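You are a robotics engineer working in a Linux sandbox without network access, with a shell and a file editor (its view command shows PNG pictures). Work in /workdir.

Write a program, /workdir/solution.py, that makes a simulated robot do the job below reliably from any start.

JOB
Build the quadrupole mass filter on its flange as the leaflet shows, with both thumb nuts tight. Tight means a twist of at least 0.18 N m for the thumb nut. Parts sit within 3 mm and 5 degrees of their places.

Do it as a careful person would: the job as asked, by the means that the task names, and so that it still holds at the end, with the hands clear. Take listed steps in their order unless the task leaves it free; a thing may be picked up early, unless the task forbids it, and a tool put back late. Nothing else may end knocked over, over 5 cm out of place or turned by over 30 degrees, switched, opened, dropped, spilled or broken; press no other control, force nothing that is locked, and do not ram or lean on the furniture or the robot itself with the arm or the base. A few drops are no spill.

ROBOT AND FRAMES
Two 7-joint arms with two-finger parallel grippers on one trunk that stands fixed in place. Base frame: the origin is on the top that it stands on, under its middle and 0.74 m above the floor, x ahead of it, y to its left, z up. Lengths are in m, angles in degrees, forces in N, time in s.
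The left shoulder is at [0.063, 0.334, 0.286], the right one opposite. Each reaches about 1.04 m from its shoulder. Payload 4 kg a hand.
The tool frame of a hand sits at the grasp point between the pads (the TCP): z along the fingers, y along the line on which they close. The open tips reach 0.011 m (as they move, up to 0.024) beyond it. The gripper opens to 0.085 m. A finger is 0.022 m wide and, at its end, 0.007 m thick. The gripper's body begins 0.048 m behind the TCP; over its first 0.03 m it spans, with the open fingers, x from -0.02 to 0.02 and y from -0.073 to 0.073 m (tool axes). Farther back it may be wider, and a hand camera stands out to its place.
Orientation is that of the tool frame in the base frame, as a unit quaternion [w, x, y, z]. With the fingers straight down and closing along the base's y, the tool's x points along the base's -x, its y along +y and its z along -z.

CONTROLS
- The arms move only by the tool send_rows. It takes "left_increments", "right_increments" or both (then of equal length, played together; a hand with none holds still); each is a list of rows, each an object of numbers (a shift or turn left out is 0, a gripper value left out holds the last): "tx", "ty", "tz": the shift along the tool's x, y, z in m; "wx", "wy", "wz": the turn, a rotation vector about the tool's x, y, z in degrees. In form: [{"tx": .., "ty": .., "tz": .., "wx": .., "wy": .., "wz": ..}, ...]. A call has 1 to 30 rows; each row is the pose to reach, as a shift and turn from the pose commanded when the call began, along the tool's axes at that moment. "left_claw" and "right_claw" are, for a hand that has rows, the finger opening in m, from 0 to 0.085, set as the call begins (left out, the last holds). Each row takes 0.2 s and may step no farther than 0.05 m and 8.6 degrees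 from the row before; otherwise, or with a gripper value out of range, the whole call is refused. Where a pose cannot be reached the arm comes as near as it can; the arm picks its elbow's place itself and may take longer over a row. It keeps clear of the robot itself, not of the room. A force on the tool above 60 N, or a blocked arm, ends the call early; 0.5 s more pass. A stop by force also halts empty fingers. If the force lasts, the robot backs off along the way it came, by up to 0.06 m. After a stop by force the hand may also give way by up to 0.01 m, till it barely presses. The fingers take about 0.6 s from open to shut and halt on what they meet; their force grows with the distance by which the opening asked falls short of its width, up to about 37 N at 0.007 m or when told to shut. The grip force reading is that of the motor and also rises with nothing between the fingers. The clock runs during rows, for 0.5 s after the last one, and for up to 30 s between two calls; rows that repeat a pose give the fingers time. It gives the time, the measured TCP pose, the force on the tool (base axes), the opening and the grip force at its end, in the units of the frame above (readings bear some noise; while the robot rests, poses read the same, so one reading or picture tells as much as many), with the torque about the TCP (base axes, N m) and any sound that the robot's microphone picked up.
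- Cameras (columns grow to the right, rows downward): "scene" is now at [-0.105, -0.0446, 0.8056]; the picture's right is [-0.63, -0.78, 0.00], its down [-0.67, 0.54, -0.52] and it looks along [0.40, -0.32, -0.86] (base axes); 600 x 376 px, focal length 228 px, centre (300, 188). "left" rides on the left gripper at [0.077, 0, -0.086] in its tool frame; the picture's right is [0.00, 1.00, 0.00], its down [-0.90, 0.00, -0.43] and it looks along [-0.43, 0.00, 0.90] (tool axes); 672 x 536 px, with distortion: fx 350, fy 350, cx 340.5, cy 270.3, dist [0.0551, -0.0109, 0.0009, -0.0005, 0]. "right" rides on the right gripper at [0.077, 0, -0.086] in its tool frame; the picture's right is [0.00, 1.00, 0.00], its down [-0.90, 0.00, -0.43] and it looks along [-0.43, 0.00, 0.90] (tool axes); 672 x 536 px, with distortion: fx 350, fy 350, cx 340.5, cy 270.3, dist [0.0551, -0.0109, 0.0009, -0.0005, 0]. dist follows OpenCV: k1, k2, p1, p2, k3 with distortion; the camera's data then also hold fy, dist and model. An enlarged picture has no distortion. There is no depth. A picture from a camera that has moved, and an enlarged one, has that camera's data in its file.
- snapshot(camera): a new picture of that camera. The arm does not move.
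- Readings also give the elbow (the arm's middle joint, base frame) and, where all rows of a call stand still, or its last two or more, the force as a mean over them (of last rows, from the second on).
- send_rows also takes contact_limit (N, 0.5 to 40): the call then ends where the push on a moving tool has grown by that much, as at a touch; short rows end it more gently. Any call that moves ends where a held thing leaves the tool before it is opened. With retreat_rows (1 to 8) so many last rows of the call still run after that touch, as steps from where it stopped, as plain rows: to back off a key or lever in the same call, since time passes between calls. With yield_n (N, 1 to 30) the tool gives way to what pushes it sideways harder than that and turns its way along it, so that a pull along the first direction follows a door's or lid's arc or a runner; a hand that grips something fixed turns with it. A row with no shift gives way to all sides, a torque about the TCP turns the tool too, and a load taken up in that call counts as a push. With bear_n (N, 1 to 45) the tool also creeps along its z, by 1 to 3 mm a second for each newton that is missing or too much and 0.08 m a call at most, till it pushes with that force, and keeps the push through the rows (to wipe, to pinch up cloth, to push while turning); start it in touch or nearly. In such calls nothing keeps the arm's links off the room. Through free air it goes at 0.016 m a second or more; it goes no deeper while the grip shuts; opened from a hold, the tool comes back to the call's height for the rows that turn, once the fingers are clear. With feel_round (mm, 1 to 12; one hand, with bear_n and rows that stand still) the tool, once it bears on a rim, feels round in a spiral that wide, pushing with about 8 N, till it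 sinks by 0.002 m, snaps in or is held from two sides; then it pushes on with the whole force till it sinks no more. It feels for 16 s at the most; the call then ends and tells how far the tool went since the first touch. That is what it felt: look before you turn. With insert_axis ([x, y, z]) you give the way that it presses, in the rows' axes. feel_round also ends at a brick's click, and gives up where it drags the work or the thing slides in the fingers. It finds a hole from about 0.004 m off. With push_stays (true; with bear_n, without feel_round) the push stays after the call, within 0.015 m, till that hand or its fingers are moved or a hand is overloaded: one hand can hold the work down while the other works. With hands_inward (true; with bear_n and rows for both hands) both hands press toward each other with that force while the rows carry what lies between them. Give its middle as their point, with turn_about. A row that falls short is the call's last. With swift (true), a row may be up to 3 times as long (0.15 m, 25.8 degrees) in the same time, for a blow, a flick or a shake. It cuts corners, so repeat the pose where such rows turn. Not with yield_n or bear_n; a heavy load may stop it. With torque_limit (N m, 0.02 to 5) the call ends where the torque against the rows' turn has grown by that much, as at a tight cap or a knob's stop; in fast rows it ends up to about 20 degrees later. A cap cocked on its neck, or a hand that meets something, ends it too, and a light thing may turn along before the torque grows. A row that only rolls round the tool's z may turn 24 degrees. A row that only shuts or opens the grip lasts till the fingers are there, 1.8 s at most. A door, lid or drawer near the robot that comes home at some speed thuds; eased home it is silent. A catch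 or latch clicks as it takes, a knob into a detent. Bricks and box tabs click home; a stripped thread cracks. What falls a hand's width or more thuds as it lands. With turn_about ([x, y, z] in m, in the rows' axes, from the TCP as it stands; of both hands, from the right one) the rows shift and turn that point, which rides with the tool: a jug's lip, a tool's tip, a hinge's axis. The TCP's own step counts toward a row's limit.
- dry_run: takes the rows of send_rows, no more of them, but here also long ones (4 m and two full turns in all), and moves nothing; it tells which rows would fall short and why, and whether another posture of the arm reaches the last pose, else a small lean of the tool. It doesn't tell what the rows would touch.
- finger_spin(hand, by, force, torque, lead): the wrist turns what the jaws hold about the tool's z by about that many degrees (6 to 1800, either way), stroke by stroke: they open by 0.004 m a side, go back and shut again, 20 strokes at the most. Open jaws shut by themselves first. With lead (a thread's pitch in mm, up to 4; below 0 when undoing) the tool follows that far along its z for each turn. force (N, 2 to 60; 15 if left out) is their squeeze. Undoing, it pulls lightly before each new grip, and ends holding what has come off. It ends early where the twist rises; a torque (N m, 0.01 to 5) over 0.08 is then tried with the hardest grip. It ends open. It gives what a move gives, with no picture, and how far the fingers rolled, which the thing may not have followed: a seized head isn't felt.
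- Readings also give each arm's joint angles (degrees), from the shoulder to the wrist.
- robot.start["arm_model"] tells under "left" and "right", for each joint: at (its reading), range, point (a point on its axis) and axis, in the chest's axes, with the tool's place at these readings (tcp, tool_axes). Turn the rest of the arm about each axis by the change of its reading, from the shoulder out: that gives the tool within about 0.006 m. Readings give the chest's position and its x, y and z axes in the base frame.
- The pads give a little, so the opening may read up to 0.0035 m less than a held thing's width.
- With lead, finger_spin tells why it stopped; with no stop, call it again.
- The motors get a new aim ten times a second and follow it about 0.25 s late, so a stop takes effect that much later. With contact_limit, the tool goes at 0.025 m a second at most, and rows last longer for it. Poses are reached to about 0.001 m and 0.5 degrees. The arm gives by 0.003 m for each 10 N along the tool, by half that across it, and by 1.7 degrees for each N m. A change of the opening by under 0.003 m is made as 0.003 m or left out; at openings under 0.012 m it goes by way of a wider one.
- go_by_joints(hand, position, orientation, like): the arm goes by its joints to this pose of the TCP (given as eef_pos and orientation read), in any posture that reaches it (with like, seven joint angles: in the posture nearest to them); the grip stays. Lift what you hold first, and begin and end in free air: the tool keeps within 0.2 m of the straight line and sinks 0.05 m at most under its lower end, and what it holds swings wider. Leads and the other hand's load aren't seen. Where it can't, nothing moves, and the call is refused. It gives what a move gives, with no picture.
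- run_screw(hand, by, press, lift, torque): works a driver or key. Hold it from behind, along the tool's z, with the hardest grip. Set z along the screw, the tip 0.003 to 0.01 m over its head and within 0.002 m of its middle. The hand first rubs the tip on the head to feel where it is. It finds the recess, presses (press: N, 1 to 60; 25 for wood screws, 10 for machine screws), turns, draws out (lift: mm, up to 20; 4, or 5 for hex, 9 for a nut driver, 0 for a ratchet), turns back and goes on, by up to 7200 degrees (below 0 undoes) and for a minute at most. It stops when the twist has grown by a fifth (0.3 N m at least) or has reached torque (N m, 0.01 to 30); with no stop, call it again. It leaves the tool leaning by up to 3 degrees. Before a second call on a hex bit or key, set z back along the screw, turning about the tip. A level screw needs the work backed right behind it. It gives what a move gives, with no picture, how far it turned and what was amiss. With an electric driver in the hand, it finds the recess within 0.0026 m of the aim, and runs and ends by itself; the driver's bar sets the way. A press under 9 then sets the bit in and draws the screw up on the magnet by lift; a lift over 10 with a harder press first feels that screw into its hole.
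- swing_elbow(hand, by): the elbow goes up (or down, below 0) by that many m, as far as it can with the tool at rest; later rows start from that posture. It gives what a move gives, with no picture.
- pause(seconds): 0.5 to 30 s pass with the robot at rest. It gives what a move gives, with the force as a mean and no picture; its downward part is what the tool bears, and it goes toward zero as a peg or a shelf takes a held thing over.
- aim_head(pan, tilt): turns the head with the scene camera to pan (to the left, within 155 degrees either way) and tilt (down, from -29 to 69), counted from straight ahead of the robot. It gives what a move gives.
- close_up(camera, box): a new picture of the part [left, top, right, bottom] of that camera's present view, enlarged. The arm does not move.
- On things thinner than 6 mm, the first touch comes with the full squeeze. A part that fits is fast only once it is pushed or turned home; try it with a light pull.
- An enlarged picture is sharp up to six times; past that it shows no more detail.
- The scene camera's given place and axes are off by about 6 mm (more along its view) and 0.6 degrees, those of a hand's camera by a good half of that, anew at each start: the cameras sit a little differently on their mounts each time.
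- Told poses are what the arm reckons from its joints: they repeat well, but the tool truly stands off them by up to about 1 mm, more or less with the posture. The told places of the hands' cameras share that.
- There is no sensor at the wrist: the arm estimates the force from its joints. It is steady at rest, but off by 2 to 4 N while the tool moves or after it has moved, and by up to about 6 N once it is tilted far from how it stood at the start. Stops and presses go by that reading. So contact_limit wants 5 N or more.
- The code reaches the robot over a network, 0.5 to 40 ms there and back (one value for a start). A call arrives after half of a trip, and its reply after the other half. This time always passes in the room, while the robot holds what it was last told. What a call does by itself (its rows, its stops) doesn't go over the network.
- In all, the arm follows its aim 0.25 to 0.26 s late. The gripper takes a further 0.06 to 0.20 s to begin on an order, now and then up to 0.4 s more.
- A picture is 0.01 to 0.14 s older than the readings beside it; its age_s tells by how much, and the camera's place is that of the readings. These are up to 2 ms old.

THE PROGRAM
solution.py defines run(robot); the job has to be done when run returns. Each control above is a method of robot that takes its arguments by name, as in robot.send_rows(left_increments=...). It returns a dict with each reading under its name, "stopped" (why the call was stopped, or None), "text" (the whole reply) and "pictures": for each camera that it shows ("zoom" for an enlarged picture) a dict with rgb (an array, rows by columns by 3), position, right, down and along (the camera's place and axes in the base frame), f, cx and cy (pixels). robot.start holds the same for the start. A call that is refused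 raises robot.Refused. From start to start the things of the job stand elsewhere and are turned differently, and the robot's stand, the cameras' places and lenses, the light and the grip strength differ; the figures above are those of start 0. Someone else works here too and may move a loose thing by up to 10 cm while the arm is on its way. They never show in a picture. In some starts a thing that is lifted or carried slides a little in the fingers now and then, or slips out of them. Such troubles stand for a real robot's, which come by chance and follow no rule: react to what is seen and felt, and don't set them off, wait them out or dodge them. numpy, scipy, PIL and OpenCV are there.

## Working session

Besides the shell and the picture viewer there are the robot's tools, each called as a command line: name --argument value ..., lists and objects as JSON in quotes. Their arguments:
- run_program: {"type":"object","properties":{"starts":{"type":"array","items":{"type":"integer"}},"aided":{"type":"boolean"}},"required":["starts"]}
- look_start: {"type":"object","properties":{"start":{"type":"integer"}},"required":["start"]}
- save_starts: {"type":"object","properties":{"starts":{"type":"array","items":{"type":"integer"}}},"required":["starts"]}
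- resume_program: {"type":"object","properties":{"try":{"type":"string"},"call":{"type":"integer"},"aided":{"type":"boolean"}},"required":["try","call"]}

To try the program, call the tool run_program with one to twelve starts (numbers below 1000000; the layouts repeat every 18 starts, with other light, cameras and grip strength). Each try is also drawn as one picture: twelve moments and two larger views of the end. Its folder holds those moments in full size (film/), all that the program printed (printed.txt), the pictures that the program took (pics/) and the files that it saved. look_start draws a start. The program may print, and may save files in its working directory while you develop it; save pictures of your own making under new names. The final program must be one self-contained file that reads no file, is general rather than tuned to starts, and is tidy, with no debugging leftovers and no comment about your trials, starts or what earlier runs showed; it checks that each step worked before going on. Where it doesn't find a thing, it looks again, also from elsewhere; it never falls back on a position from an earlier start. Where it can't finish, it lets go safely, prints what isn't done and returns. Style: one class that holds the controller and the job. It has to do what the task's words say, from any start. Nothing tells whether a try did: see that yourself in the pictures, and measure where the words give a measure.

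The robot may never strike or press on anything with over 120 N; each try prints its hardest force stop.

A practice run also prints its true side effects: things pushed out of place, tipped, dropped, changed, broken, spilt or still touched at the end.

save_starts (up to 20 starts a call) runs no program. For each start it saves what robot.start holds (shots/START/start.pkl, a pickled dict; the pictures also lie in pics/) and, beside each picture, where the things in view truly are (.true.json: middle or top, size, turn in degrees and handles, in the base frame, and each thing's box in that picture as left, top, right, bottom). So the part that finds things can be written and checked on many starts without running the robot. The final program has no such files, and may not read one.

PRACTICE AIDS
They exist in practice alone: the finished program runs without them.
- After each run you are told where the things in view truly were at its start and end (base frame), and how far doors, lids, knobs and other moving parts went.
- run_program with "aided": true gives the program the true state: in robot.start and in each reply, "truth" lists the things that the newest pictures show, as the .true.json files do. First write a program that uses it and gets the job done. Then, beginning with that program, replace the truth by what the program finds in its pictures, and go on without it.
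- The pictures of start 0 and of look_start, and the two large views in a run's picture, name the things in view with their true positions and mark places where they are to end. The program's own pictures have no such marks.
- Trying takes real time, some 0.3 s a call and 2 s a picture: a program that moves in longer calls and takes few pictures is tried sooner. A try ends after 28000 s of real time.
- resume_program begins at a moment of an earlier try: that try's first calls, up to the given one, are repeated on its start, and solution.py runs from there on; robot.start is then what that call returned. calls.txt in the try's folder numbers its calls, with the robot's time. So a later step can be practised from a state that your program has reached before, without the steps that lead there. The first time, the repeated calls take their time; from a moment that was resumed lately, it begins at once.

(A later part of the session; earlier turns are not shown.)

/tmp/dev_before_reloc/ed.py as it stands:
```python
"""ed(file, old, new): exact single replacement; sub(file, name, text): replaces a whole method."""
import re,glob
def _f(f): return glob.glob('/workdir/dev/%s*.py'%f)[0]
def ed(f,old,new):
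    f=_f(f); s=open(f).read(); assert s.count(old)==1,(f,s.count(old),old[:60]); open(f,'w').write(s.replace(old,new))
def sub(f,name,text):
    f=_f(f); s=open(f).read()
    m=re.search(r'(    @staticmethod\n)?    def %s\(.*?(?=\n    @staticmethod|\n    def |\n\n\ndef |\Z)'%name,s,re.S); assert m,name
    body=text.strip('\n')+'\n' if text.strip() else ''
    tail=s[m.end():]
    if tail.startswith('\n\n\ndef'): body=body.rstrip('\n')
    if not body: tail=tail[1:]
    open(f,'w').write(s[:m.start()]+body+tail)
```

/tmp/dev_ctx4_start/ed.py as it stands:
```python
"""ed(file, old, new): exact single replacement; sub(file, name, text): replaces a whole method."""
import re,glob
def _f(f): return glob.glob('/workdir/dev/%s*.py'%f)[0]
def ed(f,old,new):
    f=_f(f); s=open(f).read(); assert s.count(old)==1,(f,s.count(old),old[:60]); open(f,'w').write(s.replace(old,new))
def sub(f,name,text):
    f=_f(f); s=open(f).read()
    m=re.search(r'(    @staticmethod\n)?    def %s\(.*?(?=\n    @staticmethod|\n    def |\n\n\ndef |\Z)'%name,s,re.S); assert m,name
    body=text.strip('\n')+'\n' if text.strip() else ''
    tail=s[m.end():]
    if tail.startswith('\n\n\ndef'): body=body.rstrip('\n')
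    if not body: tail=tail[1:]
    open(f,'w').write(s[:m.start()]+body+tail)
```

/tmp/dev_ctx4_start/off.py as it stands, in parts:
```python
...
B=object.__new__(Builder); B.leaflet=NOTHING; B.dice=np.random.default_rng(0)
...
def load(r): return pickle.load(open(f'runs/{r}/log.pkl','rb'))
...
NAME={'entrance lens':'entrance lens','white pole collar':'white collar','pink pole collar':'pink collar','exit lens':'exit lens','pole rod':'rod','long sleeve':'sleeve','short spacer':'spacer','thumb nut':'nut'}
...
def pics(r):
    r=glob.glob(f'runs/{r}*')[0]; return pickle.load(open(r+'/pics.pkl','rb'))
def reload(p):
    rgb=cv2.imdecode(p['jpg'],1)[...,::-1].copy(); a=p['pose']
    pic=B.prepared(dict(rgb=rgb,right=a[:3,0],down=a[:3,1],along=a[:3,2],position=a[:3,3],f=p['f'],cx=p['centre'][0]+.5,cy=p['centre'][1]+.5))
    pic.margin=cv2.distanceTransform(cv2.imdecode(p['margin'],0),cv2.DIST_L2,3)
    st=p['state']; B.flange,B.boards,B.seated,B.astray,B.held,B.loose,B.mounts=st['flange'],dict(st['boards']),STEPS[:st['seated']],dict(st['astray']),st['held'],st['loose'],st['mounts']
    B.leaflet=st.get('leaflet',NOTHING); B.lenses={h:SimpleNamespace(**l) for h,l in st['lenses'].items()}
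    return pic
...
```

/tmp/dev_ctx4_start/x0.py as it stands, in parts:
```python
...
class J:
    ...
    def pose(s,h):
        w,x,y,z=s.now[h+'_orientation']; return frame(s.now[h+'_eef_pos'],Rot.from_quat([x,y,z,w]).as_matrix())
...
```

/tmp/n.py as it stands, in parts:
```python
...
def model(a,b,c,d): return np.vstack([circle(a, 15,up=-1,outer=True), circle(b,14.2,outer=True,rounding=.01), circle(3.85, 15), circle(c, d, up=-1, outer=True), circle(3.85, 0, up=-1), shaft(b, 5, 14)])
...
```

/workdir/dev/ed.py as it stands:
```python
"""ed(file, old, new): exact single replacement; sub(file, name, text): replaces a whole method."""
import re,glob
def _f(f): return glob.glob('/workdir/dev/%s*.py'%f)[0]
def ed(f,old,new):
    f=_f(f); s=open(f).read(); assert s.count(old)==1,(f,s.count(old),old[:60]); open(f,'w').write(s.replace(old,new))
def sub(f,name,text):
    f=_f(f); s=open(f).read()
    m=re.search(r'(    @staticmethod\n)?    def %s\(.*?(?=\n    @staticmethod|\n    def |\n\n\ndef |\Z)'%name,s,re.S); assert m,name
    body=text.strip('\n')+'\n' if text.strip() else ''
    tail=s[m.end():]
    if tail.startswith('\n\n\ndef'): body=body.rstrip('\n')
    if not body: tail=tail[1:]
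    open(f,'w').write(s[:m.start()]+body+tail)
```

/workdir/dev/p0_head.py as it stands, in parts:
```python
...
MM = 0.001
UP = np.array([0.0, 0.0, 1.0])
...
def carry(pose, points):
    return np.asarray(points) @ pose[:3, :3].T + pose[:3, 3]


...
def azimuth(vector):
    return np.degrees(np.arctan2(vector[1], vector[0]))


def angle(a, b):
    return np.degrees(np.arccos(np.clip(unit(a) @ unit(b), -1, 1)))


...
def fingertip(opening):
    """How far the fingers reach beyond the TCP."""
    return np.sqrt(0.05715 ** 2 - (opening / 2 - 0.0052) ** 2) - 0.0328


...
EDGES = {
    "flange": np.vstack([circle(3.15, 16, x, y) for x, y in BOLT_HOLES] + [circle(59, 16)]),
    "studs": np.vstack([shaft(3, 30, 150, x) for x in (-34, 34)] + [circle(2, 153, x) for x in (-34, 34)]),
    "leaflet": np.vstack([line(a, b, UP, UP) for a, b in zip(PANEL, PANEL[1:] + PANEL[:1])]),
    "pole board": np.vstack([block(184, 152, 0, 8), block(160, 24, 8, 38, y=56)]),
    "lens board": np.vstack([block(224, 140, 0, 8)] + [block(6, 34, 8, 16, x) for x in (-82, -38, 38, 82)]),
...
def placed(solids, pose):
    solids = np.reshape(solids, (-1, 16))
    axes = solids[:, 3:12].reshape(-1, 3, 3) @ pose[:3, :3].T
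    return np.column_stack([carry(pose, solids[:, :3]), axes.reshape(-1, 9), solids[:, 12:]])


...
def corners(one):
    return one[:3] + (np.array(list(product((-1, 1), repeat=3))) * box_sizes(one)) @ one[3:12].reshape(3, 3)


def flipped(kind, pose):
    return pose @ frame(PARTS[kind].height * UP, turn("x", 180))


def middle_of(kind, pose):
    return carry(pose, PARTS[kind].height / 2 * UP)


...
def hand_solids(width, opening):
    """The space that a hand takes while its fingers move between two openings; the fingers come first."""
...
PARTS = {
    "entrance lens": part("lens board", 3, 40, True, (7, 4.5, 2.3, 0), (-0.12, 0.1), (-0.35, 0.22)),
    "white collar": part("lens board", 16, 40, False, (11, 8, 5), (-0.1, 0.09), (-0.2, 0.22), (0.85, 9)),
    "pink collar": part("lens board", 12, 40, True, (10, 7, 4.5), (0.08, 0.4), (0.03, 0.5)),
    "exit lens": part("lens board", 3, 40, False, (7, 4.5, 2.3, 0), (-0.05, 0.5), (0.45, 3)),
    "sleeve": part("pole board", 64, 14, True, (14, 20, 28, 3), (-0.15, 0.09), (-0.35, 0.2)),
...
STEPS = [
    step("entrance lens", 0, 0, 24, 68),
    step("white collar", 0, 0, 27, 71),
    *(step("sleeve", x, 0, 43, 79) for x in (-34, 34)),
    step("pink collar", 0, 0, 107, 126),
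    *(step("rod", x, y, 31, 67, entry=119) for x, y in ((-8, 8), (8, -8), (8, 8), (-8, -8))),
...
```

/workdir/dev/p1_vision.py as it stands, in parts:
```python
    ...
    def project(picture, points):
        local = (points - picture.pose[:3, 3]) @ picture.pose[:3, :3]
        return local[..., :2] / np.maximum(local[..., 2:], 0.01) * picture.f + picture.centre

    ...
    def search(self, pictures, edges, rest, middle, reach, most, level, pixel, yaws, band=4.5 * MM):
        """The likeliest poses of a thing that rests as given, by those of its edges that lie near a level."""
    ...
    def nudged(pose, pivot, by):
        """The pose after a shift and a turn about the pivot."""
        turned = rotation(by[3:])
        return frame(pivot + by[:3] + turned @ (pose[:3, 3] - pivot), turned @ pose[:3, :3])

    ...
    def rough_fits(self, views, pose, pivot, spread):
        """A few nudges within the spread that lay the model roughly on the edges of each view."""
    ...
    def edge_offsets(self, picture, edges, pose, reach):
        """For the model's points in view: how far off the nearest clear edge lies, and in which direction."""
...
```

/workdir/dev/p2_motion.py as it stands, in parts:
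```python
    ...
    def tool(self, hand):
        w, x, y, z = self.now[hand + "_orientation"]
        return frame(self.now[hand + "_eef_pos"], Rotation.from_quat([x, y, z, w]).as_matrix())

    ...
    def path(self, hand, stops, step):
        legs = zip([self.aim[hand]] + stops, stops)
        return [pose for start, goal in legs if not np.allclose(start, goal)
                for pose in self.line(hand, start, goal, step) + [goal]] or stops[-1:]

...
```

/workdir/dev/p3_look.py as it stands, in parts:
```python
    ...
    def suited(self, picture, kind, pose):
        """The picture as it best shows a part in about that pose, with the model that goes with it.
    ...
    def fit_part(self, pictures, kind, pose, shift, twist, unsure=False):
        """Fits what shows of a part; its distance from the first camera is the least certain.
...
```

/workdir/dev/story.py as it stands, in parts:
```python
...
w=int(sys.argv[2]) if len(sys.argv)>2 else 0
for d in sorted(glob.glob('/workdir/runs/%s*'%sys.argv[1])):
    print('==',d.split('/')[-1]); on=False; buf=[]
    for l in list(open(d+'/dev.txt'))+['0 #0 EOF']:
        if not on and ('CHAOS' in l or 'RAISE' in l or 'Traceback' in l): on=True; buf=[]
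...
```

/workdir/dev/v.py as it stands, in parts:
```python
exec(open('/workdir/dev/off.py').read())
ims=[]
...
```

View /workdir/view/a.png

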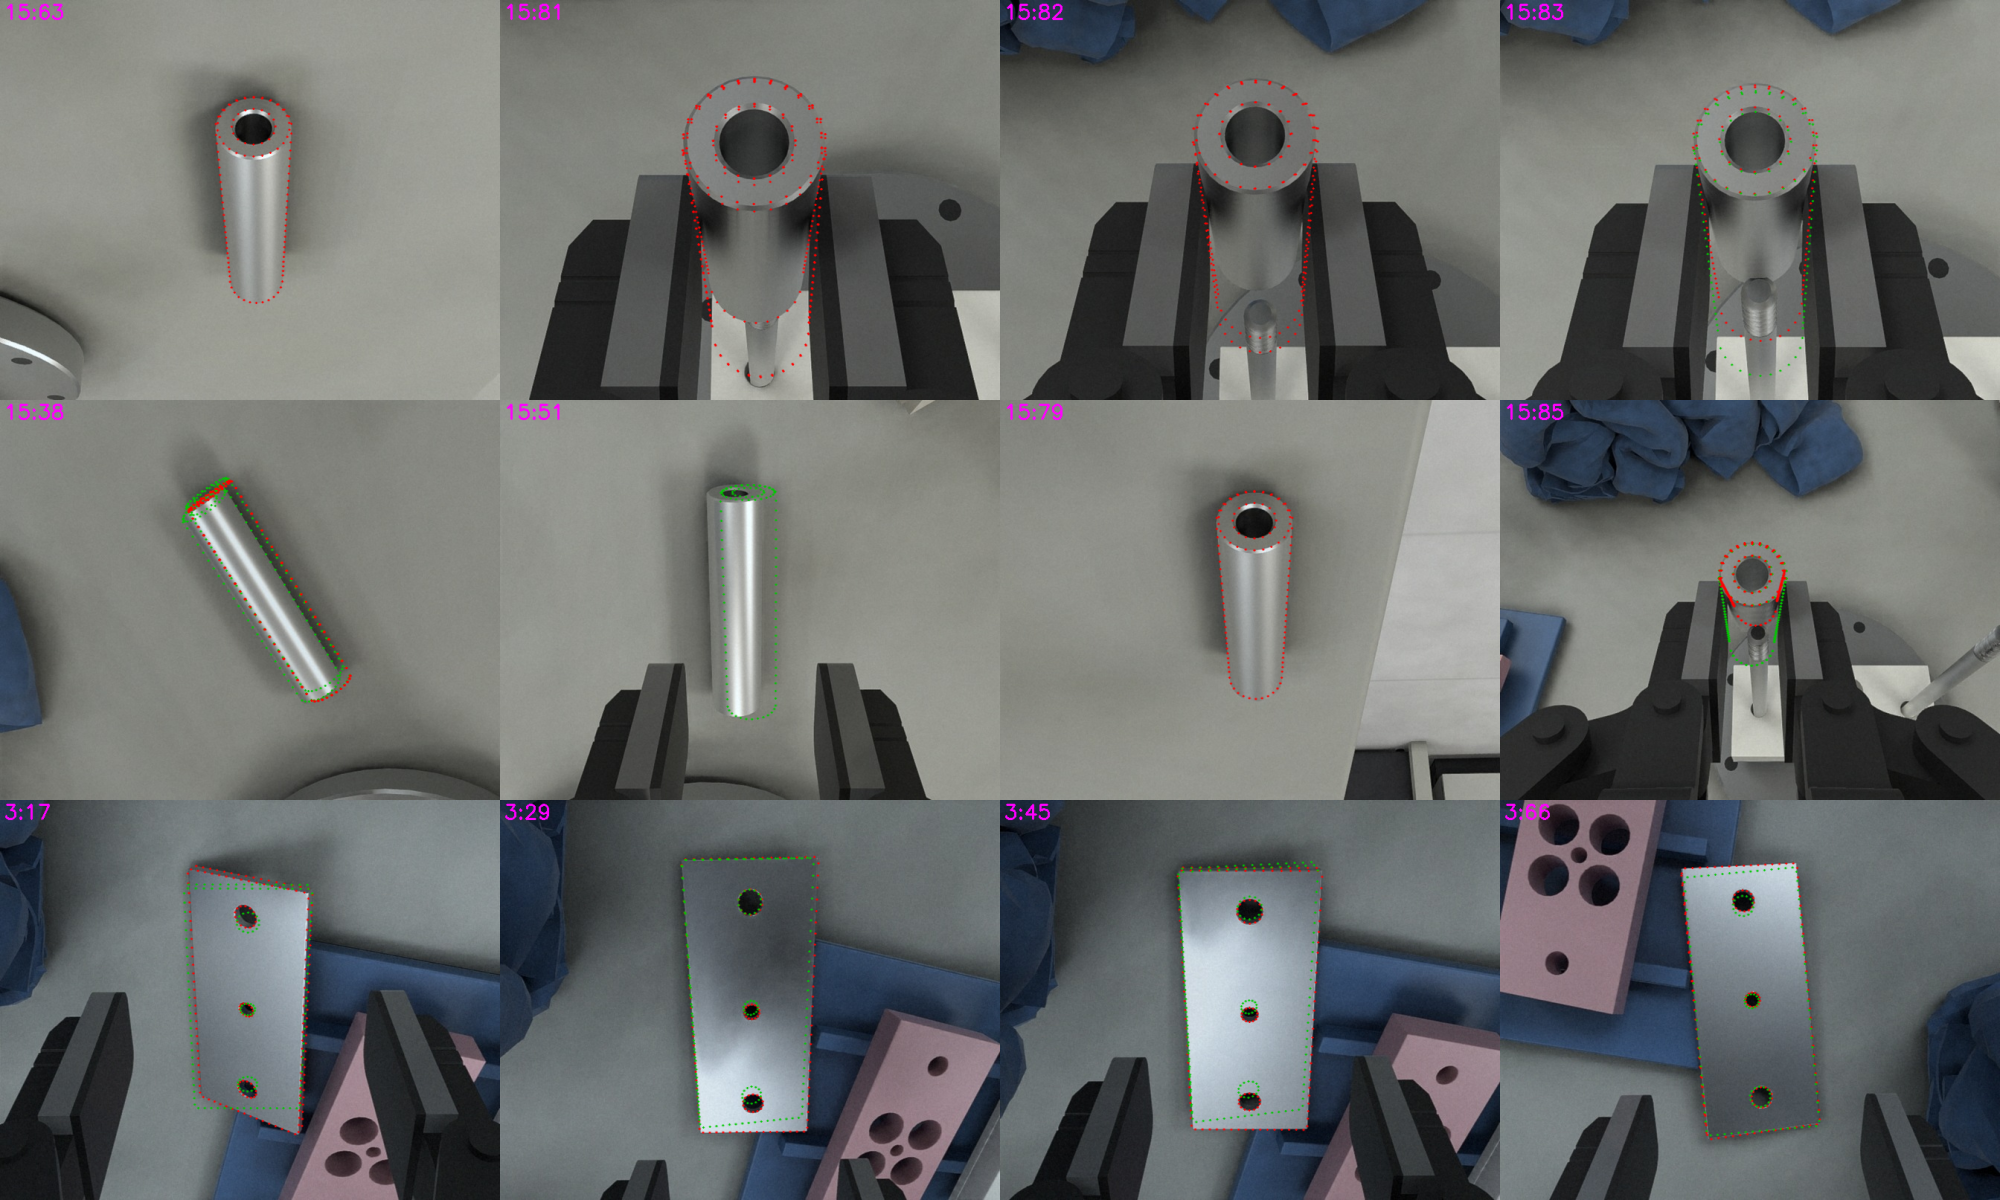

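```bash
cd /workdir; awk '$1+0>=464 && $1+0<=465' runs/025_start3/dev.txt | cut -c1-150 | head -8; cat > /tmp/e3.py <<'EOF'
import sys; sys.path.insert(0,'/workdir/dev')
from ed import ed, sub
ed('p1','''        for nudge in self.rough_fits(views, pose, pivot, spread):
            for reach in np.array([0.9, 0.6, 0.45, 0.3, 0.2, 0.2, 0.2]) * MM:
                by = spread @ nudge
                seen = [self.edge_offsets(*view, self.nudged(pose, pivot, by), reach) for view in views]
                if not all(seen):
                    break
                points, sideways, offset, weight = (np.concatenate([getattr(one, name) for one in seen])
                                                    for name in ("points", "sideways", "offset", "weight"))
                slope = np.hstack([sideways, np.cross(points - pivot - by[:3], sideways)]) @ spread
                nudge = nudge + np.linalg.solve(slope.T * weight @ slope + np.eye(6), slope.T * weight @ offset - nudge)
            else:
                merit = np.mean([one.support + 0.3 * one.clarity for one in seen]) - 0.004 * nudge @ nudge
                if merit > best.merit:
                    best = SimpleNamespace(pose=self.nudged(pose, pivot, spread @ nudge), merit=merit,
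''','''        spreads = [np.hstack([spread, np.kron(which[1:], 0.6 * MM * np.eye(6, 3))]) for which in np.eye(len(views))]
        for nudge in self.rough_fits(views, pose, pivot, spread):
            nudge = np.r_[nudge, np.zeros(3 * len(views) - 3)]
            for reach in np.array([0.9, 0.6, 0.45, 0.3, 0.2, 0.2, 0.2]) * MM:
                seen = [self.edge_offsets(*view, self.nudged(pose, pivot, own @ nudge), reach)
                        for view, own in zip(views, spreads)]
                if not all(seen):
                    break
                stiffness, pull = np.eye(len(nudge)), -nudge
                for one, own in zip(seen, spreads):
                    arms = one.points - pivot - own[:3] @ nudge
                    slope = np.hstack([one.sideways, np.cross(arms, one.sideways)]) @ own
                    stiffness += slope.T * one.weight @ slope
                    pull += slope.T * one.weight @ one.offset
                nudge = nudge + np.linalg.solve(stiffness, pull)
            else:
                merit = np.mean([one.support + 0.3 * one.clarity for one in seen]) - 0.004 * nudge @ nudge
                if merit > best.merit:
                    best = SimpleNamespace(pose=self.nudged(pose, pivot, spreads[0] @ nudge), merit=merit,
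''')
ed('p1','''        how far those that show outweigh those that do not. Edges behind the screens are left out.
''','''        how far those that show outweigh those that do not. Edges behind the screens are left out. Each further
        camera may stand a little off its told place.
''')
ed('p3','''        fits = []
        for way in [pose] + [flipped(kind, pose)] * (unsure and not model.either_way):
''','''        fits, ways = [], [pose]
        if unsure and not model.either_way:
            ways.append(flipped(kind, pose))
        if unsure and kind == "spacer" and not upright:
            ways.append(self.nudged(pose, middle_of(kind, pose), np.r_[0, 0, 0, np.pi / 2 * UP]))
        for way in ways:
''')
ed('p3','''        If its pose is unsure, it may be upside down or lean, though a plate is likeliest to lie flat.
''','''        If its pose is unsure, it may be upside down, lie crosswise or lean, though a plate is likeliest to lie flat.
''')
EOF
python3 /tmp/e3.py
cat > /tmp/t6.py <<'EOF'
exec(open('/workdir/dev/off.py').read())
import re
# replay examine: find the examine lines, use the first look that made the part
for d in sorted(glob.glob('runs/%s*'%sys.argv[1])):
    L=open(d+'/dev.txt').read().split('\n'); P=None; n=0; seen=set()
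    for i,l in enumerate(L):
        m=re.search(r' examine pic(\d+) .* s([\d.]+) ERR \[(.*?)\]',l)
        if not m: continue
        k=int(m.group(1)); P=P or pickle.load(open(d+'/pics.pkl','rb')); p=P[k]
        kind=STEPS[p['state']['seated']].kind
        s=[int(re.search(r'survey pic(\d+)',x).group(1)) for x in L[:i] if ' survey pic' in x][-1]
        first=reload(P[s]); second=reload(p)
        c=[o for o in B.loose if o.kind==kind]
        one=min(c,key=lambda o:norm(B.project(second,middle_of(kind,o.pose))-np.array(second.rgb.shape[1::-1])/2))
        tr=min([t for t in p['truth'] if NAME.get(t['name'])==kind],key=lambda t:norm(middle_of(kind,one.pose)-t['centre']),default=None)
        key=(kind,tuple(np.round(np.array(tr['centre'])*100))) if tr else None
        n=sum(1 for q in seen if q[0]==key)
        if n>=4: continue
        seen.add((key,k))
        t=time.time(); looks=[B.suited(q,kind,one.pose) for q in (first,second)]
        f=B.fit_part(looks,kind,one.pose,2,8,unsure=True)
        print(d[-7:],k,kind[:6],'first',(middle_of(kind,one.pose)-tr['centre'])*1e3 if tr else None,'s%.2f'%one.support,'| old s'+m.group(2),re.sub(' +',' ',m.group(3)),'| new s%.2f'%f.support,(middle_of(kind,f.pose)-tr['centre'])*1e3 if tr else None,'t%.0f/%s az%.0f'%(angle(f.pose[:3,2],UP),tr and tr['tilt'],azimuth(f.pose[:3,2])),'%.1fs'%(time.time()-t))
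EOF
python3 /tmp/t6.py 025 | cut -c1-200
```

```text
 464.4 #290 survey pic71 at [ 220. -150.    0.] boards ['p', 'l']: entr [ 288 -308    1] t0 s0.84; entr [ 288 -309    1] t0 s0.78 TRUE [ 288 -309    2
 464.4 #290 RAISE in approach RuntimeError('there is no way to take the entrance lens')
_start0 15 entran first [1.61 0.69 5.58] s0.70 | old s0.56 0.3 0.2 0.4 | new s0.61 [0.22 0.56 0.76] t7/7 az-5 0.4s
_start0 126 nut first [ -75.99  164.17 -114.21] s0.64 | old s0.12  -71.7 162.1 -105.  | new s0.16 [ -71.89  162.13 -105.09] t81/0 az76 2.2s
_start0 127 nut first [ -87.65  143.3  -136.49] s0.45 | old s0.24  -86.8 143.3 -136.2 | new s0.12 [ -84.56  137.63 -135.29] t79/0 az115 2.4s
start13 22 white  first [-0.74 -0.44 -0.11] s0.82 | old s0.81 -0.7 -0.6 -0.4 | new s0.82 [-0.7  -0.49 -0.27] t12/12 az180 0.6s
start13 41 sleeve first [-0.41  0.35  0.69] s0.82 | old s0.51 -0.1 0.5 0.8 | new s0.53 [-0.37  0.38  0.77] t90/90 az-172 1.2s
start13 44 sleeve first [-0.33  0.05  0.29] s0.80 | old s0.38 -0.3 0.1 0.6 | new s0.57 [-0.34  0.09  0.39] t90/90 az-172 1.3s
start13 46 sleeve first [-0.12  0.36  0.41] s0.70 | old s0.57 -0.1 0.5 0.7 | new s0.56 [-0.13  0.41  0.57] t90/90 az-172 1.0s
start13 49 sleeve first [-0.1   0.01  0.41] s0.85 | old s0.76 -0.1 0.1 0.8 | new s0.75 [-0.04  0.04  0.81] t91/90 az-172 1.0s
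start13 157 nut first [ -69.37  137.7  -130.23] s0.44 | old s0.33  -70.1 140.3 -131.  | new s0.33 [ -70.31  140.39 -132.18] t96/0 az84 2.3s
start15 38 sleeve first [0.52 0.49 5.43] s0.74 | old s0.55  3.5 -1.1 0.1 | new s0.56 [ 3.55 -1.02  0.22] t90/90 az-117 1.2s
start15 39 sleeve first [-16.19  -8.1   13.17] s0.63 | old s0.47 -2.1 1.9 2.9 | new s0.49 [-2.    1.92  2.66] t91/90 az-117 1.2s
start15 48 sleeve first [-1.3   1.22  0.  ] s0.72 | old s0.53  3.9 -1.5 2.3 | new s0.65 [ 0.94 -0.14  0.42] t91/90 az-117 1.2s
start15 49 sleeve first [-120.01   56.92   16.81] s0.56 | old s0.18 -121.2 60.7 2.7 | new s0.26 [-117.84   53.59   13.55] t77/90 az-167 1.2s
start15 59 sleeve first [0.29 0.54 0.19] s0.84 | old s0.84 0.3 0.6 0.  | new s0.86 [0.28 0.55 0.03] t90/90 az-180 1.1s
start15 60 sleeve first [-72.12 101.54  35.45] s0.46 | old s0.00 -63.7 108.6 15.3 | new s0.00 [-75.55 104.95  28.22] t113/90 az-178 0.8s
start15 72 sleeve first [-0.15 -0.04  0.06] s0.83 | old s0.73 -0. -0.1 0.1 | new s0.74 [-0.1  -0.06  0.1 ] t90/90 az178 1.1s
start15 73 sleeve first [ 0.13 -2.4  31.33] s0.62 | old s0.71 -0.5 -0. 0.2 | new s0.73 [-0.21 -0.03  0.26] t90/90 az177 1.2s
start15 77 sleeve first [-0.18  0.01  0.04] s0.84 | old s0.72 -0.2 -0. 0.6 | new s0.71 [-0.13  0.01  0.58] t91/90 az177 1.3s
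start15 78 sleeve first [ 74.52 -62.04  10.17] s0.67 | old s0.05  73.9 -61.7 12.4 | new s0.14 [ 79.08 -63.73  -5.87] t84/90 az-92 1.2s
start15 94 sleeve first [-125.74 -257.18  -12.35] s0.67 | old s0.12 -125.9 -257.2 -11.2 | new s0.13 [-125.91 -257.2   -11.31] t91/0 az-90 1.1s
start15 95 sleeve first [-111.5   -95.54  -19.85] s0.39 | old s0.10 -112.4 -95.6 -19.4 | new s0.20 [-98.34 -85.68 -35.5 ] t109/0 az-155 1.2s
start15 96 sleeve first [ 60.74 -34.84 -51.51] s0.51 | old s0.15  58. -33.8 -50.3 | new s0.00 [ 60.61 -34.65 -51.85] t90/180 az178 0.9s
start15 100 sleeve first [ -90.51 -257.19  -12.29] s0.65 | old s0.21  -89. -255.4 -27.2 | new s0.21 [ -88.92 -255.44  -27.2 ] t79/0 az-90 1.3s
start15 101 sleeve first [-131.25 -232.15  -32.97] s0.42 | old s0.23 -130.2 -232.1 -42.5 | new s0.30 [-130.04 -232.09  -42.4 ] t90/0 az-180 1.3s
start17 82 spacer first [-0.88  1.    0.04] s0.88 | old s0.61 -0.6 0.9 0.3 | new s0.62 [-0.72  0.96  0.24] t88/90 az-11 1.7s
start17 88 spacer first [-0.86  3.39 19.73] s0.53 | old s0.33  0.3 1.7 -0.7 | new s0.36 [ 0.25  1.29 -0.6 ] t93/180 az179 1.8s
start17 99 spacer first [-0.02  0.4  -0.77] s0.70 | old s0.37 -0.9 -0.2 7.8 | new s0.88 [-0.72  0.23 -0.82] t90/90 az57 1.7s
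start17 102 spacer first [-2.52  1.95 24.13] s0.83 | old s0.36 -0.5 0.6 3.9 | new s0.90 [-0.7   0.18 -0.43] t90/90 az57 1.7s
start17 104 spacer first [-1.39  0.74 -0.38] s0.75 | old s0.45 -0.5 0.5 3.9 | new s0.77 [-1.07  0.04 -0.44] t90/90 az57 1.8s
start17 107 spacer first [-9.08  6.84 17.62] s0.72 | old s0.37 -2.6 0.5 6.2 | new s0.59 [-0.2  -1.55 -1.51] t90/90 az57 1.8s
start17 145 spacer first [-9.69 17.63 -0.17] s0.83 | old s0.06 -8.6 18.1 9.  | new s0.05 [-7.79 15.87 -0.79] t91/180 az-31 1.7s
start17 230 spacer first [  3.44 -17.38   0.08] s0.64 | old s0.18  3.4 -15.9 8.  | new s0.24 [  3.83 -16.21   7.5 ] t81/180 az-115 1.8s
start17 262 spacer first [ 3.13  2.07 17.6 ] s0.49 | old s0.36 3.2 1. 4.5 | new s0.30 [2.95 0.83 3.6 ] t83/180 az-107 1.6s
start17 281 spacer first [-6.36 17.64 27.47] s0.59 | old s0.00 -8.6 15.3 -0.9 | new s0.00 [-8.61 15.17 -0.89] t90/180 az-34 1.7s
_start3 16 entran first [-0.38  1.43  0.39] s0.64 | old s0.63 -0.3 -0.2 0.3 | new s0.66 [-0.09 -0.1   0.1 ] t28/28 az100 0.3s
_start3 19 entran first [-0.84 -0.11  0.32] s0.70 | old s0.67 -0.7 0.1 0.1 | new s0.69 [-0.77 -0.09 -0.7 ] t26/26 az103 0.4s
_start3 22 entran first [-0.64 -0.27  0.18] s0.77 | old s0.64 -0.6 -0.1 0.8 | new s0.75 [-0.66 -0.23 -0.44] t26/26 az103 0.4s
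_start3 25 entran first [-0.81 -0.43  1.3 ] s0.84 | old s0.77 -0.9 -0.7 0.2 | new s0.83 [-0.89 -0.96 -0.42] t11/10 az91 0.4s
_start3 28 entran first [-0.61 -0.8  -0.41] s0.86 | old s0.76 -0.6 -0.6 0.2 | new s0.83 [-0.57 -0.77 -0.52] t11/10 az91 0.3s
_start3 31 entran first [-0.86 -0.62  0.02] s0.86 | old s0.84 -0.8 -0.6 -0.2 | new s0.82 [-0.8  -0.64 -0.36] t11/10 az90 0.3s
_start3 34 entran first [-0.73 -0.96 -0.07] s0.89 | old s0.77 -0.7 -0.8 0.1 | new s0.84 [-0.7  -0.99 -0.51] t11/10 az91 0.4s
_start3 47 entran first [-0.75 -0.39  0.07] s0.86 | old s0.83 -0.8 -0.3 -0.1 | new s0.86 [-0.78 -0.44 -0.45] t11/10 az90 0.4s
_start3 85 entran first [-0.11  1.34 16.1 ] s0.59 | old s0.55 -0. -0.3 -0.7 | new s0.59 [ 0.11 -0.39 -0.59] t0/0 az-152 0.3s
_start3 92 entran first [-0.2   1.23 14.84] s0.61 | old s0.49 -0.3 -0.4 -0.6 | new s0.49 [-0.21 -0.46 -0.6 ] t0/0 az-159 0.4s
_start4 80 rod first [-0.21  0.09  0.21] s0.93 | old s0.84 -0.2 0.1 0.3 | new s0.84 [-0.27  0.1   0.24] t90/90 az-12 1.0s
_start4 89 rod first [-0.14  0.4   0.21] s0.94 | old s0.78 0.1 0.3 0.1 | new s0.84 [-0.24  0.39  0.47] t91/90 az-12 1.1s
_start4 92 rod first [-0.8   0.08  0.06] s0.94 | old s0.81 -0.4 -0. 0.1 | new s0.85 [-0.61  0.03  0.47] t91/90 az-12 1.1s
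_start4 101 rod first [-0.35  0.06  0.17] s0.95 | old s0.83 -0.2 0. 0.3 | new s0.84 [-0.34  0.06  0.27] t90/90 az-12 1.0s
_start4 133 exit l first [-0.86  0.01 -1.79] s0.70 | old s0.68 -0.2 0.2 -0.5 | new s0.66 [-0.78  0.17 -2.56] t15/15 az3 0.7s
_start4 136 exit l first [ 0.42  0.24 -2.46] s0.71 | old s0.67  0.8 0.5 -0.  | new s0.65 [ 0.47  0.37 -2.52] t12/12 az2 0.7s
_start4 139 exit l first [ 0.37  0.43 -2.35] s0.73 | old s0.69  0.7 0.6 -0.1 | new s0.69 [ 0.37  0.5  -2.59] t12/12 az2 0.6s
_start7 79 rod first [ 1.44 -0.08  0.09] s0.95 | old s0.73  1.2 -0.2 0.4 | new s0.78 [ 1.36 -0.12  0.02] t90/90 az-141 1.0s
_start7 80 rod first [ 0.43 -0.34 -0.14] s0.45 | old s0.48  1.3 0.4 -0.1 | new s0.00 [ 0.43 -0.34 -0.14] t1/0 az-67 0.1s
_start7 90 rod first [-0.64  0.56  0.05] s0.96 | old s0.78 -0.6 0.6 0.2 | new s0.77 [-0.62  0.57  0.07] t90/90 az-141 1.0s
_start7 123 rod first [ 1.41  0.04 -3.66] s0.88 | old s0.67  0.3 -0.3 0.6 | new s0.74 [ 0.4  -0.23  0.69] t95/85 az-171 1.0s
_start7 147 rod first [596.62  18.04 -75.  ] s0.42 | old s0.27 596.6 18. -74.9 | new s0.26 [596.49  17.09 -74.71] t90/0 az-90 1.0s
_start7 151 rod first [-326.12   14.52  -48.28] s0.51 | old s0.40 -333.7 11.9 -62.4 | new s0.39 [-333.73   11.88  -62.9 ] t90/0 az-171 0.9s
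_start7 160 rod first [-326.31   41.19  -48.67] s0.52 | old s0.38 -337.6 39.5 -62.6 | new s0.36 [-337.53   39.55  -62.83] t90/0 az-171 0.9s
_start7 170 rod first [-338.14   38.98  -67.85] s0.49 | old s0.37 -337.6 39.5 -62.3 | new s0.32 [-338.     39.42  -62.25] t90/0 az-171 0.9s
_start7 173 rod first [-328.21   43.17  -47.88] s0.52 | old s0.36 -329. 41.3 -64.2 | new s0.30 [-337.54   39.93  -64.16] t91/0 az-171 0.9s
_start7 229 rod first [584.05  20.63 -51.24] s0.47 | old s0.30 595.5 17.5 -75.  | new s0.27 [595.58  17.9  -74.97] t90/0 az-90 1.0s
_start7 316 rod first [596.69  23.59 -74.99] s0.42 | old s0.23 596.5 22.1 -74.6 | new s0.24 [596.31  23.83 -74.4 ] t89/0 az-90 1.0s
_start7 320 rod first [596.17   0.81 -74.97] s0.46 | old s0.32 596. 0.7 -74.6 | new s0.36 [596.06 -11.56 -74.84] t90/0 az-90 1.0s
_start7 351 rod first [585.56  20.74 -54.48] s0.46 | old s0.29 600.2 18. -84.5 | new s0.27 [595.52  17.8  -74.87] t90/0 az-90 0.9s
```

```bash
cd /workdir; cat > /tmp/t7.py <<'EOF'
exec(open('/workdir/dev/off.py').read())
import re
# check_grip offline, with finger masks of several widths
def trial(p,less):
    pic=reload(p); held=B.held; kind=held.kind; tool=p['tool']; w=PARTS[kind].width-0.4*MM
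    clear=(pic.margin>0).astype('u1')
    for one in placed(hand_solids(w-less*MM,w)[:7],tool): cv2.fillConvexPoly(clear,cv2.convexHull(B.project(pic,corners(one)).astype(np.int32)),0)
    pic.margin=cv2.distanceTransform(clear,cv2.DIST_L2,3)
    pose,pivot=tool@held.pose,carry(tool,(fingertip(PARTS[kind].width)-5*MM)*UP)
    def fit(guess,slide,swivel): return B.fit([pic],EDGES[kind],guess,(slide,0.3+slide/15,slide),(min(swivel,1.5),swivel,min(swivel,1.5)),(tool[:3,:3],tool[:3,:3]),pivot)
    best,far=fit(pose,.6,.5),fit(pose,3,5)
    if far.merit>best.merit+.02: best=fit(far.pose,1,.8)
    c=middle_of(kind,best.pose)+2*MM*UP*(kind=='exit lens'); tr=min([t for t in p['truth'] if NAME.get(t['name'])==kind],key=lambda t:norm(c-t['centre']))
    return best.support,(c-tr['centre'])*1e3,angle(best.pose[:3,2],UP),min(tr['tilt'],180-tr['tilt'])
if __name__=='__main__':
  for r in sys.argv[1:]:
    d=glob.glob('runs/'+r)[0]; P=pickle.load(open(d+'/pics.pkl','rb')); seen={}
    for l in open(d+'/dev.txt'):
        m=re.search(r'check_grip pic(\d+)',l)
        if not m: continue
        k=int(m.group(1)); p=P[k]; h=p['state']['held']; lean=angle(inv(h.pose)[:3,2],-UP); key=(h.kind,round(lean/12))
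        seen[key]=seen.get(key,0)+1
        if seen[key]>(4 if lean>20 else 2): continue
        print(r[-7:],k,h.kind[:6],'lean %.0f'%lean,' | '.join('s%.2f %s t%.1f/%d'%(s,np.round(e,1),t,tt) for s,e,t,tt in (trial(p,less) for less in (0,1.5,3))))
EOF
python3 /tmp/t7.py 025_start15 025_start4 025_start13 024_start29 | cut -c1-200
```

```text
start15 14 entran lean 24 s0.76 [ 0.1 -0.6 -0.6] t2.9/4 | s0.71 [ 0.1 -0.7 -0.6] t2.9/4 | s0.74 [ 0.1 -0.6 -0.6] t2.7/4
start15 15 entran lean 27 s0.77 [ 0.3 -0.3 -0.3] t0.1/1 | s0.76 [ 0.3 -0.3 -0.3] t0.1/1 | s0.73 [ 0.6 -0.2 -0.1] t1.0/1
start15 16 entran lean 27 s0.79 [ 0.6 -0.6  0.2] t0.9/1 | s0.75 [ 0.5 -0.5  0. ] t0.2/1 | s0.79 [ 0.7 -0.6  0.3] t0.9/1
start15 22 white  lean 0 s0.93 [ 0.3 -0.4 -0.5] t0.0/0 | s0.93 [ 0.3 -0.4 -0.5] t0.0/0 | s0.93 [ 0.3 -0.4 -0.5] t0.0/0
start15 23 white  lean 0 s0.94 [ 0.4  0.1 -0.3] t0.1/0 | s0.94 [ 0.4  0.1 -0.3] t0.1/0 | s0.94 [ 0.4  0.1 -0.2] t0.1/0
start15 81 sleeve lean 48 s0.66 [ 0.6 -2.7  1.6] t6.4/1 | s0.68 [ 0.5 -2.3  1.3] t5.8/1 | s0.60 [ 0.6 -2.2  1.3] t5.8/1
start15 82 sleeve lean 56 s0.62 [-0.1 -3.8  1.8] t1.2/7 | s0.50 [ 0.3 -4.3  1.6] t0.1/7 | s0.47 [ 0.3 -4.2  1.6] t0.1/7
start15 83 sleeve lean 56 s0.55 [ 0.3 -5.3  1.7] t0.2/9 | s0.56 [ 0.2 -4.9  1.9] t1.2/9 | s0.52 [ 0.3 -5.   2.3] t1.3/9
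start15 85 sleeve lean 55 s0.38 [-0.4 -5.9  2.4] t4.9/13 | s0.36 [ 0.1 -6.1  2.5] t4.4/13 | s0.34 [ 0.1 -6.8  2.6] t3.4/13
start15 104 sleeve lean 0 s0.86 [ 0.5 -0.   0. ] t0.2/0 | s0.78 [ 0.5 -0.   0. ] t0.2/0 | s0.75 [ 0.5 -0.  -0. ] t0.2/0
start15 105 sleeve lean 0 s0.86 [ 0.2 -0.4 -0.2] t0.1/0 | s0.79 [ 0.2 -0.4 -0.2] t0.1/0 | s0.74 [ 0.2 -0.4 -0.2] t0.1/0
_start4 15 entran lean 36 s0.70 [ 1.   0.4 -0.5] t0.1/0 | s0.70 [ 1.   0.4 -0.5] t0.1/0 | s0.70 [ 1.   0.4 -0.5] t0.1/0
_start4 16 entran lean 36 s0.73 [ 0.7  0.8 -0.1] t0.2/0 | s0.73 [ 0.7  0.8 -0.1] t0.2/0 | s0.72 [ 0.7  0.8 -0.1] t0.2/0
_start4 17 entran lean 36 s0.74 [ 0.7  0.2 -0.8] t0.3/0 | s0.74 [ 0.8  0.2 -0.6] t0.2/0 | s0.74 [ 0.7  0.2 -0.7] t0.2/0
_start4 23 white  lean 0 s0.92 [0.7 0.  0.1] t0.1/0 | s0.92 [0.7 0.  0.1] t0.1/0 | s0.92 [0.8 0.1 0.1] t0.1/0
_start4 24 white  lean 0 s0.92 [ 0.8 -0.2  0. ] t0.0/0 | s0.92 [ 0.8 -0.2  0. ] t0.0/0 | s0.92 [ 0.8 -0.2  0. ] t0.0/0
_start4 31 sleeve lean 0 s0.91 [ 0.3 -0.5  0. ] t0.6/1 | s0.81 [ 0.3 -0.6 -0.1] t0.6/1 | s0.72 [ 0.3 -0.6 -0.1] t0.6/1
_start4 32 sleeve lean 1 s0.89 [-0.1  0.2 -0.1] t0.1/0 | s0.78 [0.  0.2 0.1] t0.0/0 | s0.71 [0.  0.2 0.1] t0.0/0
_start4 44 pink c lean 0 s0.89 [ 0.4  0.5 -0.6] t0.2/0 | s0.89 [ 0.4  0.5 -0.6] t0.2/0 | s0.89 [ 0.4  0.5 -0.6] t0.2/0
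_start4 45 pink c lean 0 s0.88 [ 0.2  0.2 -0.3] t0.1/0 | s0.88 [ 0.2  0.2 -0.3] t0.1/0 | s0.88 [ 0.2  0.2 -0.3] t0.1/0
_start4 52 rod lean 0 s0.77 [-0.5 -1.  -0.4] t0.4/0 | s0.74 [-0.5 -0.9 -0.5] t0.3/0 | s0.73 [-0.5 -0.9 -0.5] t0.3/0
_start4 53 rod lean 0 s0.78 [-0.5 -0.7  0.3] t0.4/0 | s0.76 [-0.5 -0.7  0.3] t0.4/0 | s0.76 [-0.5 -0.7  0.3] t0.4/0
_start4 107 rod lean 48 s0.68 [-0.6 -1.4 -0.7] t1.7/0 | s0.56 [-0.5 -0.3 -0.2] t0.3/0 | s0.44 [-0.6 -1.8  1. ] t1.4/0
_start4 108 rod lean 50 s0.80 [-0.4  0.1  1.3] t0.7/1 | s0.62 [-0.4  0.4 -0.5] t0.3/1 | s0.45 [-0.4  0.4 -0.5] t0.3/1
_start4 114 spacer lean 0 s0.84 [-0.2 -0.5  0.4] t0.3/1 | s0.77 [-0.2 -0.5  0.4] t0.3/1 | s0.63 [-0.2 -0.5  0.4] t0.3/1
_start4 115 spacer lean 0 s0.85 [-0.6 -0.2  0.5] t0.3/1 | s0.75 [-0.6 -0.2  0.5] t0.3/1 | s0.62 [-0.7 -0.2  0.4] t0.3/1
_start4 124 spacer lean 12 s0.87 [-0.6 -0.6  0.5] t0.3/0 | s0.76 [-0.7 -0.7  0.1] t0.3/0 | s0.65 [-0.7 -0.7  0.1] t0.3/0
_start4 125 spacer lean 12 s0.88 [-0.1 -0.5  0.2] t0.2/0 | s0.77 [-0.1 -0.5  0.2] t0.2/0 | s0.64 [-0.1 -0.5  0.2] t0.2/0
_start4 145 exit l lean 0 s0.70 [ 0.3 -0.3 -0.9] t0.9/0 | s0.70 [ 0.3 -0.3 -0.8] t0.8/0 | s0.70 [ 0.3 -0.3 -0.9] t0.9/0
_start4 146 exit l lean 1 s0.71 [ 0.3 -0.1 -0.6] t0.8/1 | s0.70 [ 0.3 -0.1 -0.6] t0.8/1 | s0.70 [ 0.3 -0.1 -0.6] t0.8/1
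_start4 153 nut lean 0 s0.78 [ 0.1 -1.   0.5] t1.3/2 | s0.76 [-0.  -1.   0.4] t1.2/2 | s0.62 [-0.3 -1.2 -0.1] t0.1/2
_start4 154 nut lean 1 s0.81 [-0.3 -1.1  0.6] t0.1/1 | s0.80 [-0.3 -1.1  0.7] t0.1/1 | s0.77 [-0.3 -1.1  0.7] t0.1/1
start13 14 entran lean 36 s0.74 [-1.   0.1 -0.1] t0.1/1 | s0.73 [-1.   0.2 -0.1] t0.1/1 | s0.74 [-1.   0.2 -0.1] t0.1/1
start13 15 entran lean 36 s0.72 [-0.7  0.  -0.2] t0.3/1 | s0.73 [-0.6 -0.  -0. ] t0.6/1 | s0.73 [-0.6 -0.1 -0.2] t0.4/1
start13 16 entran lean 36 s0.68 [-0.3 -0.5 -0.3] t0.1/0 | s0.67 [-0.3 -0.5 -0.3] t0.1/0 | s0.67 [-0.3 -0.5 -0.3] t0.1/0
start13 25 white  lean 24 s0.88 [-0.4 -0.8  0.1] t0.5/0 | s0.88 [-0.4 -0.8  0.1] t0.5/0 | s0.88 [-0.4 -0.8  0.1] t0.5/0
start13 26 white  lean 24 s0.90 [-0.1 -0.9  0.3] t0.1/0 | s0.90 [-0.1 -0.9  0.3] t0.1/0 | s0.90 [-0.1 -0.9  0.3] t0.1/0
start13 27 white  lean 24 s0.84 [-0.1 -0.8 -0.5] t0.0/0 | s0.84 [-0.1 -0.8 -0.5] t0.0/0 | s0.84 [-0.1 -0.8 -0.5] t0.0/0
start13 33 sleeve lean 0 s0.83 [0.  0.3 0.4] t0.2/0 | s0.78 [-0.   0.3  0.4] t0.2/0 | s0.74 [-0.   0.3  0.3] t0.2/0
start13 34 sleeve lean 0 s0.84 [ 0.1 -0.6  0. ] t0.2/0 | s0.76 [ 0.1 -0.6 -0. ] t0.2/0 | s0.72 [ 0.  -0.6 -0. ] t0.2/0
start13 70 sleeve lean 48 s0.61 [-0.2 -0.1  1.3] t0.1/1 | s0.52 [0.1 0.2 1.5] t0.8/1 | s0.48 [-0.1  0.   1.4] t0.4/1
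start13 71 sleeve lean 48 s0.80 [-0.5 -0.7  0.6] t0.1/0 | s0.69 [-0.5 -0.7  0.6] t0.1/0 | s0.59 [-0.4 -0.7  0.6] t0.1/0
start13 72 sleeve lean 48 s0.82 [-0.3 -0.2  1.3] t0.1/0 | s0.70 [-0.3 -0.2  1.3] t0.2/0 | s0.64 [-0.3 -0.2  1.3] t0.2/0
start13 78 pink c lean 0 s0.89 [-1.1 -0.8  0.6] t0.1/0 | s0.89 [-1.1 -0.8  0.6] t0.1/0 | s0.89 [-1.1 -0.8  0.6] t0.1/0
start13 79 pink c lean 0 s0.88 [-0.8 -0.4  0.3] t0.2/0 | s0.88 [-0.8 -0.4  0.3] t0.2/0 | s0.88 [-0.8 -0.4  0.3] t0.2/0
start13 88 rod lean 0 s0.80 [0.2 0.1 0.5] t0.1/0 | s0.79 [0.2 0.1 0.5] t0.1/0 | s0.81 [0.2 0.1 0.5] t0.1/0
start13 89 rod lean 0 s0.74 [ 0.  -0.1  0.8] t0.2/0 | s0.73 [ 0.  -0.1  0.8] t0.2/0 | s0.74 [-0.  -0.1  0.8] t0.2/0
start13 111 rod lean 12 s0.84 [-0.8 -0.2 -0.5] t0.4/1 | s0.83 [-0.8 -0.2 -0.5] t0.4/1 | s0.76 [-0.8 -0.2 -0.5] t0.4/1
start13 112 rod lean 12 s0.85 [-0.8 -0.  -0.5] t0.2/0 | s0.85 [-0.8 -0.  -0.5] t0.2/0 | s0.77 [-0.9 -0.  -0.5] t0.2/0
start13 118 spacer lean 0 s0.83 [-0.9 -0.2 -0.1] t0.0/0 | s0.70 [-0.9 -0.2 -0.1] t0.0/0 | s0.63 [-0.8 -0.2  0.1] t0.1/0
start13 119 spacer lean 0 s0.83 [-0.7 -0.6  0.3] t0.0/0 | s0.73 [-0.6 -0.6  0.3] t0.0/0 | s0.67 [-0.7 -0.6  0.3] t0.1/0
start13 135 exit l lean 0 s0.76 [-1.1 -0.6 -1.1] t0.4/1 | s0.75 [-1.1 -0.6 -1.1] t0.4/1 | s0.76 [-1.1 -0.6 -1.1] t0.4/1
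start13 136 exit l lean 0 s0.71 [-1.4 -0.5 -1. ] t0.9/0 | s0.71 [-1.4 -0.5 -0.9] t0.9/0 | s0.70 [-1.4 -0.5 -0.9] t0.9/0
start13 151 nut lean 0 s0.80 [-0.3 -0.1  0.3] t1.3/2 | s0.78 [-0.4 -0.1  0.2] t1.3/2 | s0.73 [-0.4 -0.1  0.2] t1.3/2
start13 152 nut lean 1 s0.86 [-0.7  0.2  0.9] t0.1/1 | s0.84 [-0.7  0.2  0.9] t0.1/1 | s0.77 [-0.8  0.2  0.8] t0.1/1
start29 14 entran lean 0 s0.74 [-0.1 -0.4 -2. ] t0.1/0 | s0.73 [-0.4 -0.3 -2.7] t0.7/0 | s0.73 [-0.4 -0.3 -2.8] t0.7/0
start29 15 entran lean 0 s0.73 [-0.9 -0.1 -1.7] t0.2/0 | s0.73 [-0.9 -0.1 -1.7] t0.2/0 | s0.73 [-0.8 -0.1 -1.7] t0.2/0
start29 22 white  lean 48 s0.93 [ 0.9 -0.4 -0.2] t0.2/0 | s0.93 [ 0.9 -0.4 -0.2] t0.2/0 | s0.93 [ 0.9 -0.4 -0.2] t0.2/0
start29 23 white  lean 48 s0.94 [ 0.6  0.1 -0.7] t0.3/0 | s0.94 [ 0.6  0.1 -0.7] t0.3/0 | s0.95 [ 0.6  0.1 -0.7] t0.3/0
start29 24 white  lean 48 s0.88 [-0.1 -0.6 -0.2] t0.5/0 | s0.88 [-0.1 -0.6 -0.2] t0.5/0 | s0.88 [-0.1 -0.6 -0.2] t0.5/0
start29 30 sleeve lean 0 s0.89 [ 0.1 -1.   0.1] t0.6/1 | s0.83 [ 0.1 -1.   0. ] t0.6/1 | s0.74 [ 0.1 -1.   0. ] t0.6/1
start29 31 sleeve lean 0 s0.87 [ 0.2 -1.   0.2] t0.3/0 | s0.83 [ 0.2 -1.   0.2] t0.3/0 | s0.73 [ 0.2 -1.   0.2] t0.3/0
start29 38 sleeve lean 24 s0.77 [ 0.  -0.5  0.8] t0.4/1 | s0.60 [ 0.  -0.5  0.8] t0.4/1 | s0.49 [-0.  -0.5  0.8] t0.4/1
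start29 39 sleeve lean 24 s0.76 [ 0.  -0.2  0.2] t0.1/0 | s0.60 [ 0.  -0.2  0.2] t0.1/0 | s0.52 [-0.  -0.2  0.1] t0.1/0
start29 40 sleeve lean 24 s0.78 [-0.2 -0.2  0.7] t0.1/0 | s0.61 [-0.2 -0.2  0.7] t0.1/0 | s0.51 [-0.3 -0.3  0.6] t0.1/0
start29 46 pink c lean 0 s0.90 [-0.3 -1.2 -0.1] t0.2/0 | s0.90 [-0.3 -1.2 -0.1] t0.2/0 | s0.90 [-0.3 -1.2 -0.1] t0.2/0
start29 47 pink c lean 0 s0.90 [ 0.3 -0.4 -0.2] t0.3/0 | s0.90 [ 0.3 -0.4 -0.2] t0.3/0 | s0.90 [ 0.4 -0.4 -0.2] t0.3/0
start29 54 rod lean 0 s0.86 [ 0.2 -0.6 -0.2] t0.8/1 | s0.85 [ 0.2 -0.6 -0.2] t0.8/1 | s0.84 [ 0.2 -0.6 -0.2] t0.8/1
start29 55 rod lean 1 s0.82 [-0.4 -0.6  0.2] t0.2/0 | s0.82 [-0.4 -0.6  0.2] t0.2/0 | s0.81 [-0.4 -0.6  0.2] t0.2/0
start29 61 rod lean 12 s0.82 [ 0.  -0.3  0.6] t0.2/0 | s0.83 [-0.  -0.3  0.6] t0.2/0 | s0.76 [-0.  -0.3  0.6] t0.3/0
start29 62 rod lean 12 s0.77 [-0.3 -0.7  0.2] t0.2/0 | s0.77 [-0.3 -0.7  0.2] t0.2/0 | s0.70 [-0.3 -0.7  0.2] t0.2/0
start29 76 rod lean 24 s0.40 [ 0.8 -0.2 -0.2] t0.2/1 | s0.36 [ 0.8 -0.2 -0.2] t0.2/1 | s0.26 [ 0.5  0.3 -0.2] t0.4/1
start29 171 rod lean 48 s0.62 [-0.7  1.8  1.3] t2.1/1 | s0.56 [-0.6  1.7  1. ] t2.1/1 | s0.40 [-0.6  1.8  1.3] t2.1/1
start29 172 rod lean 50 s0.60 [-0.7  2.7  1.1] t0.7/3 | s0.58 [-0.6  2.8  1.4] t0.7/3 | s0.48 [-0.5  2.8  1.5] t0.6/3
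```

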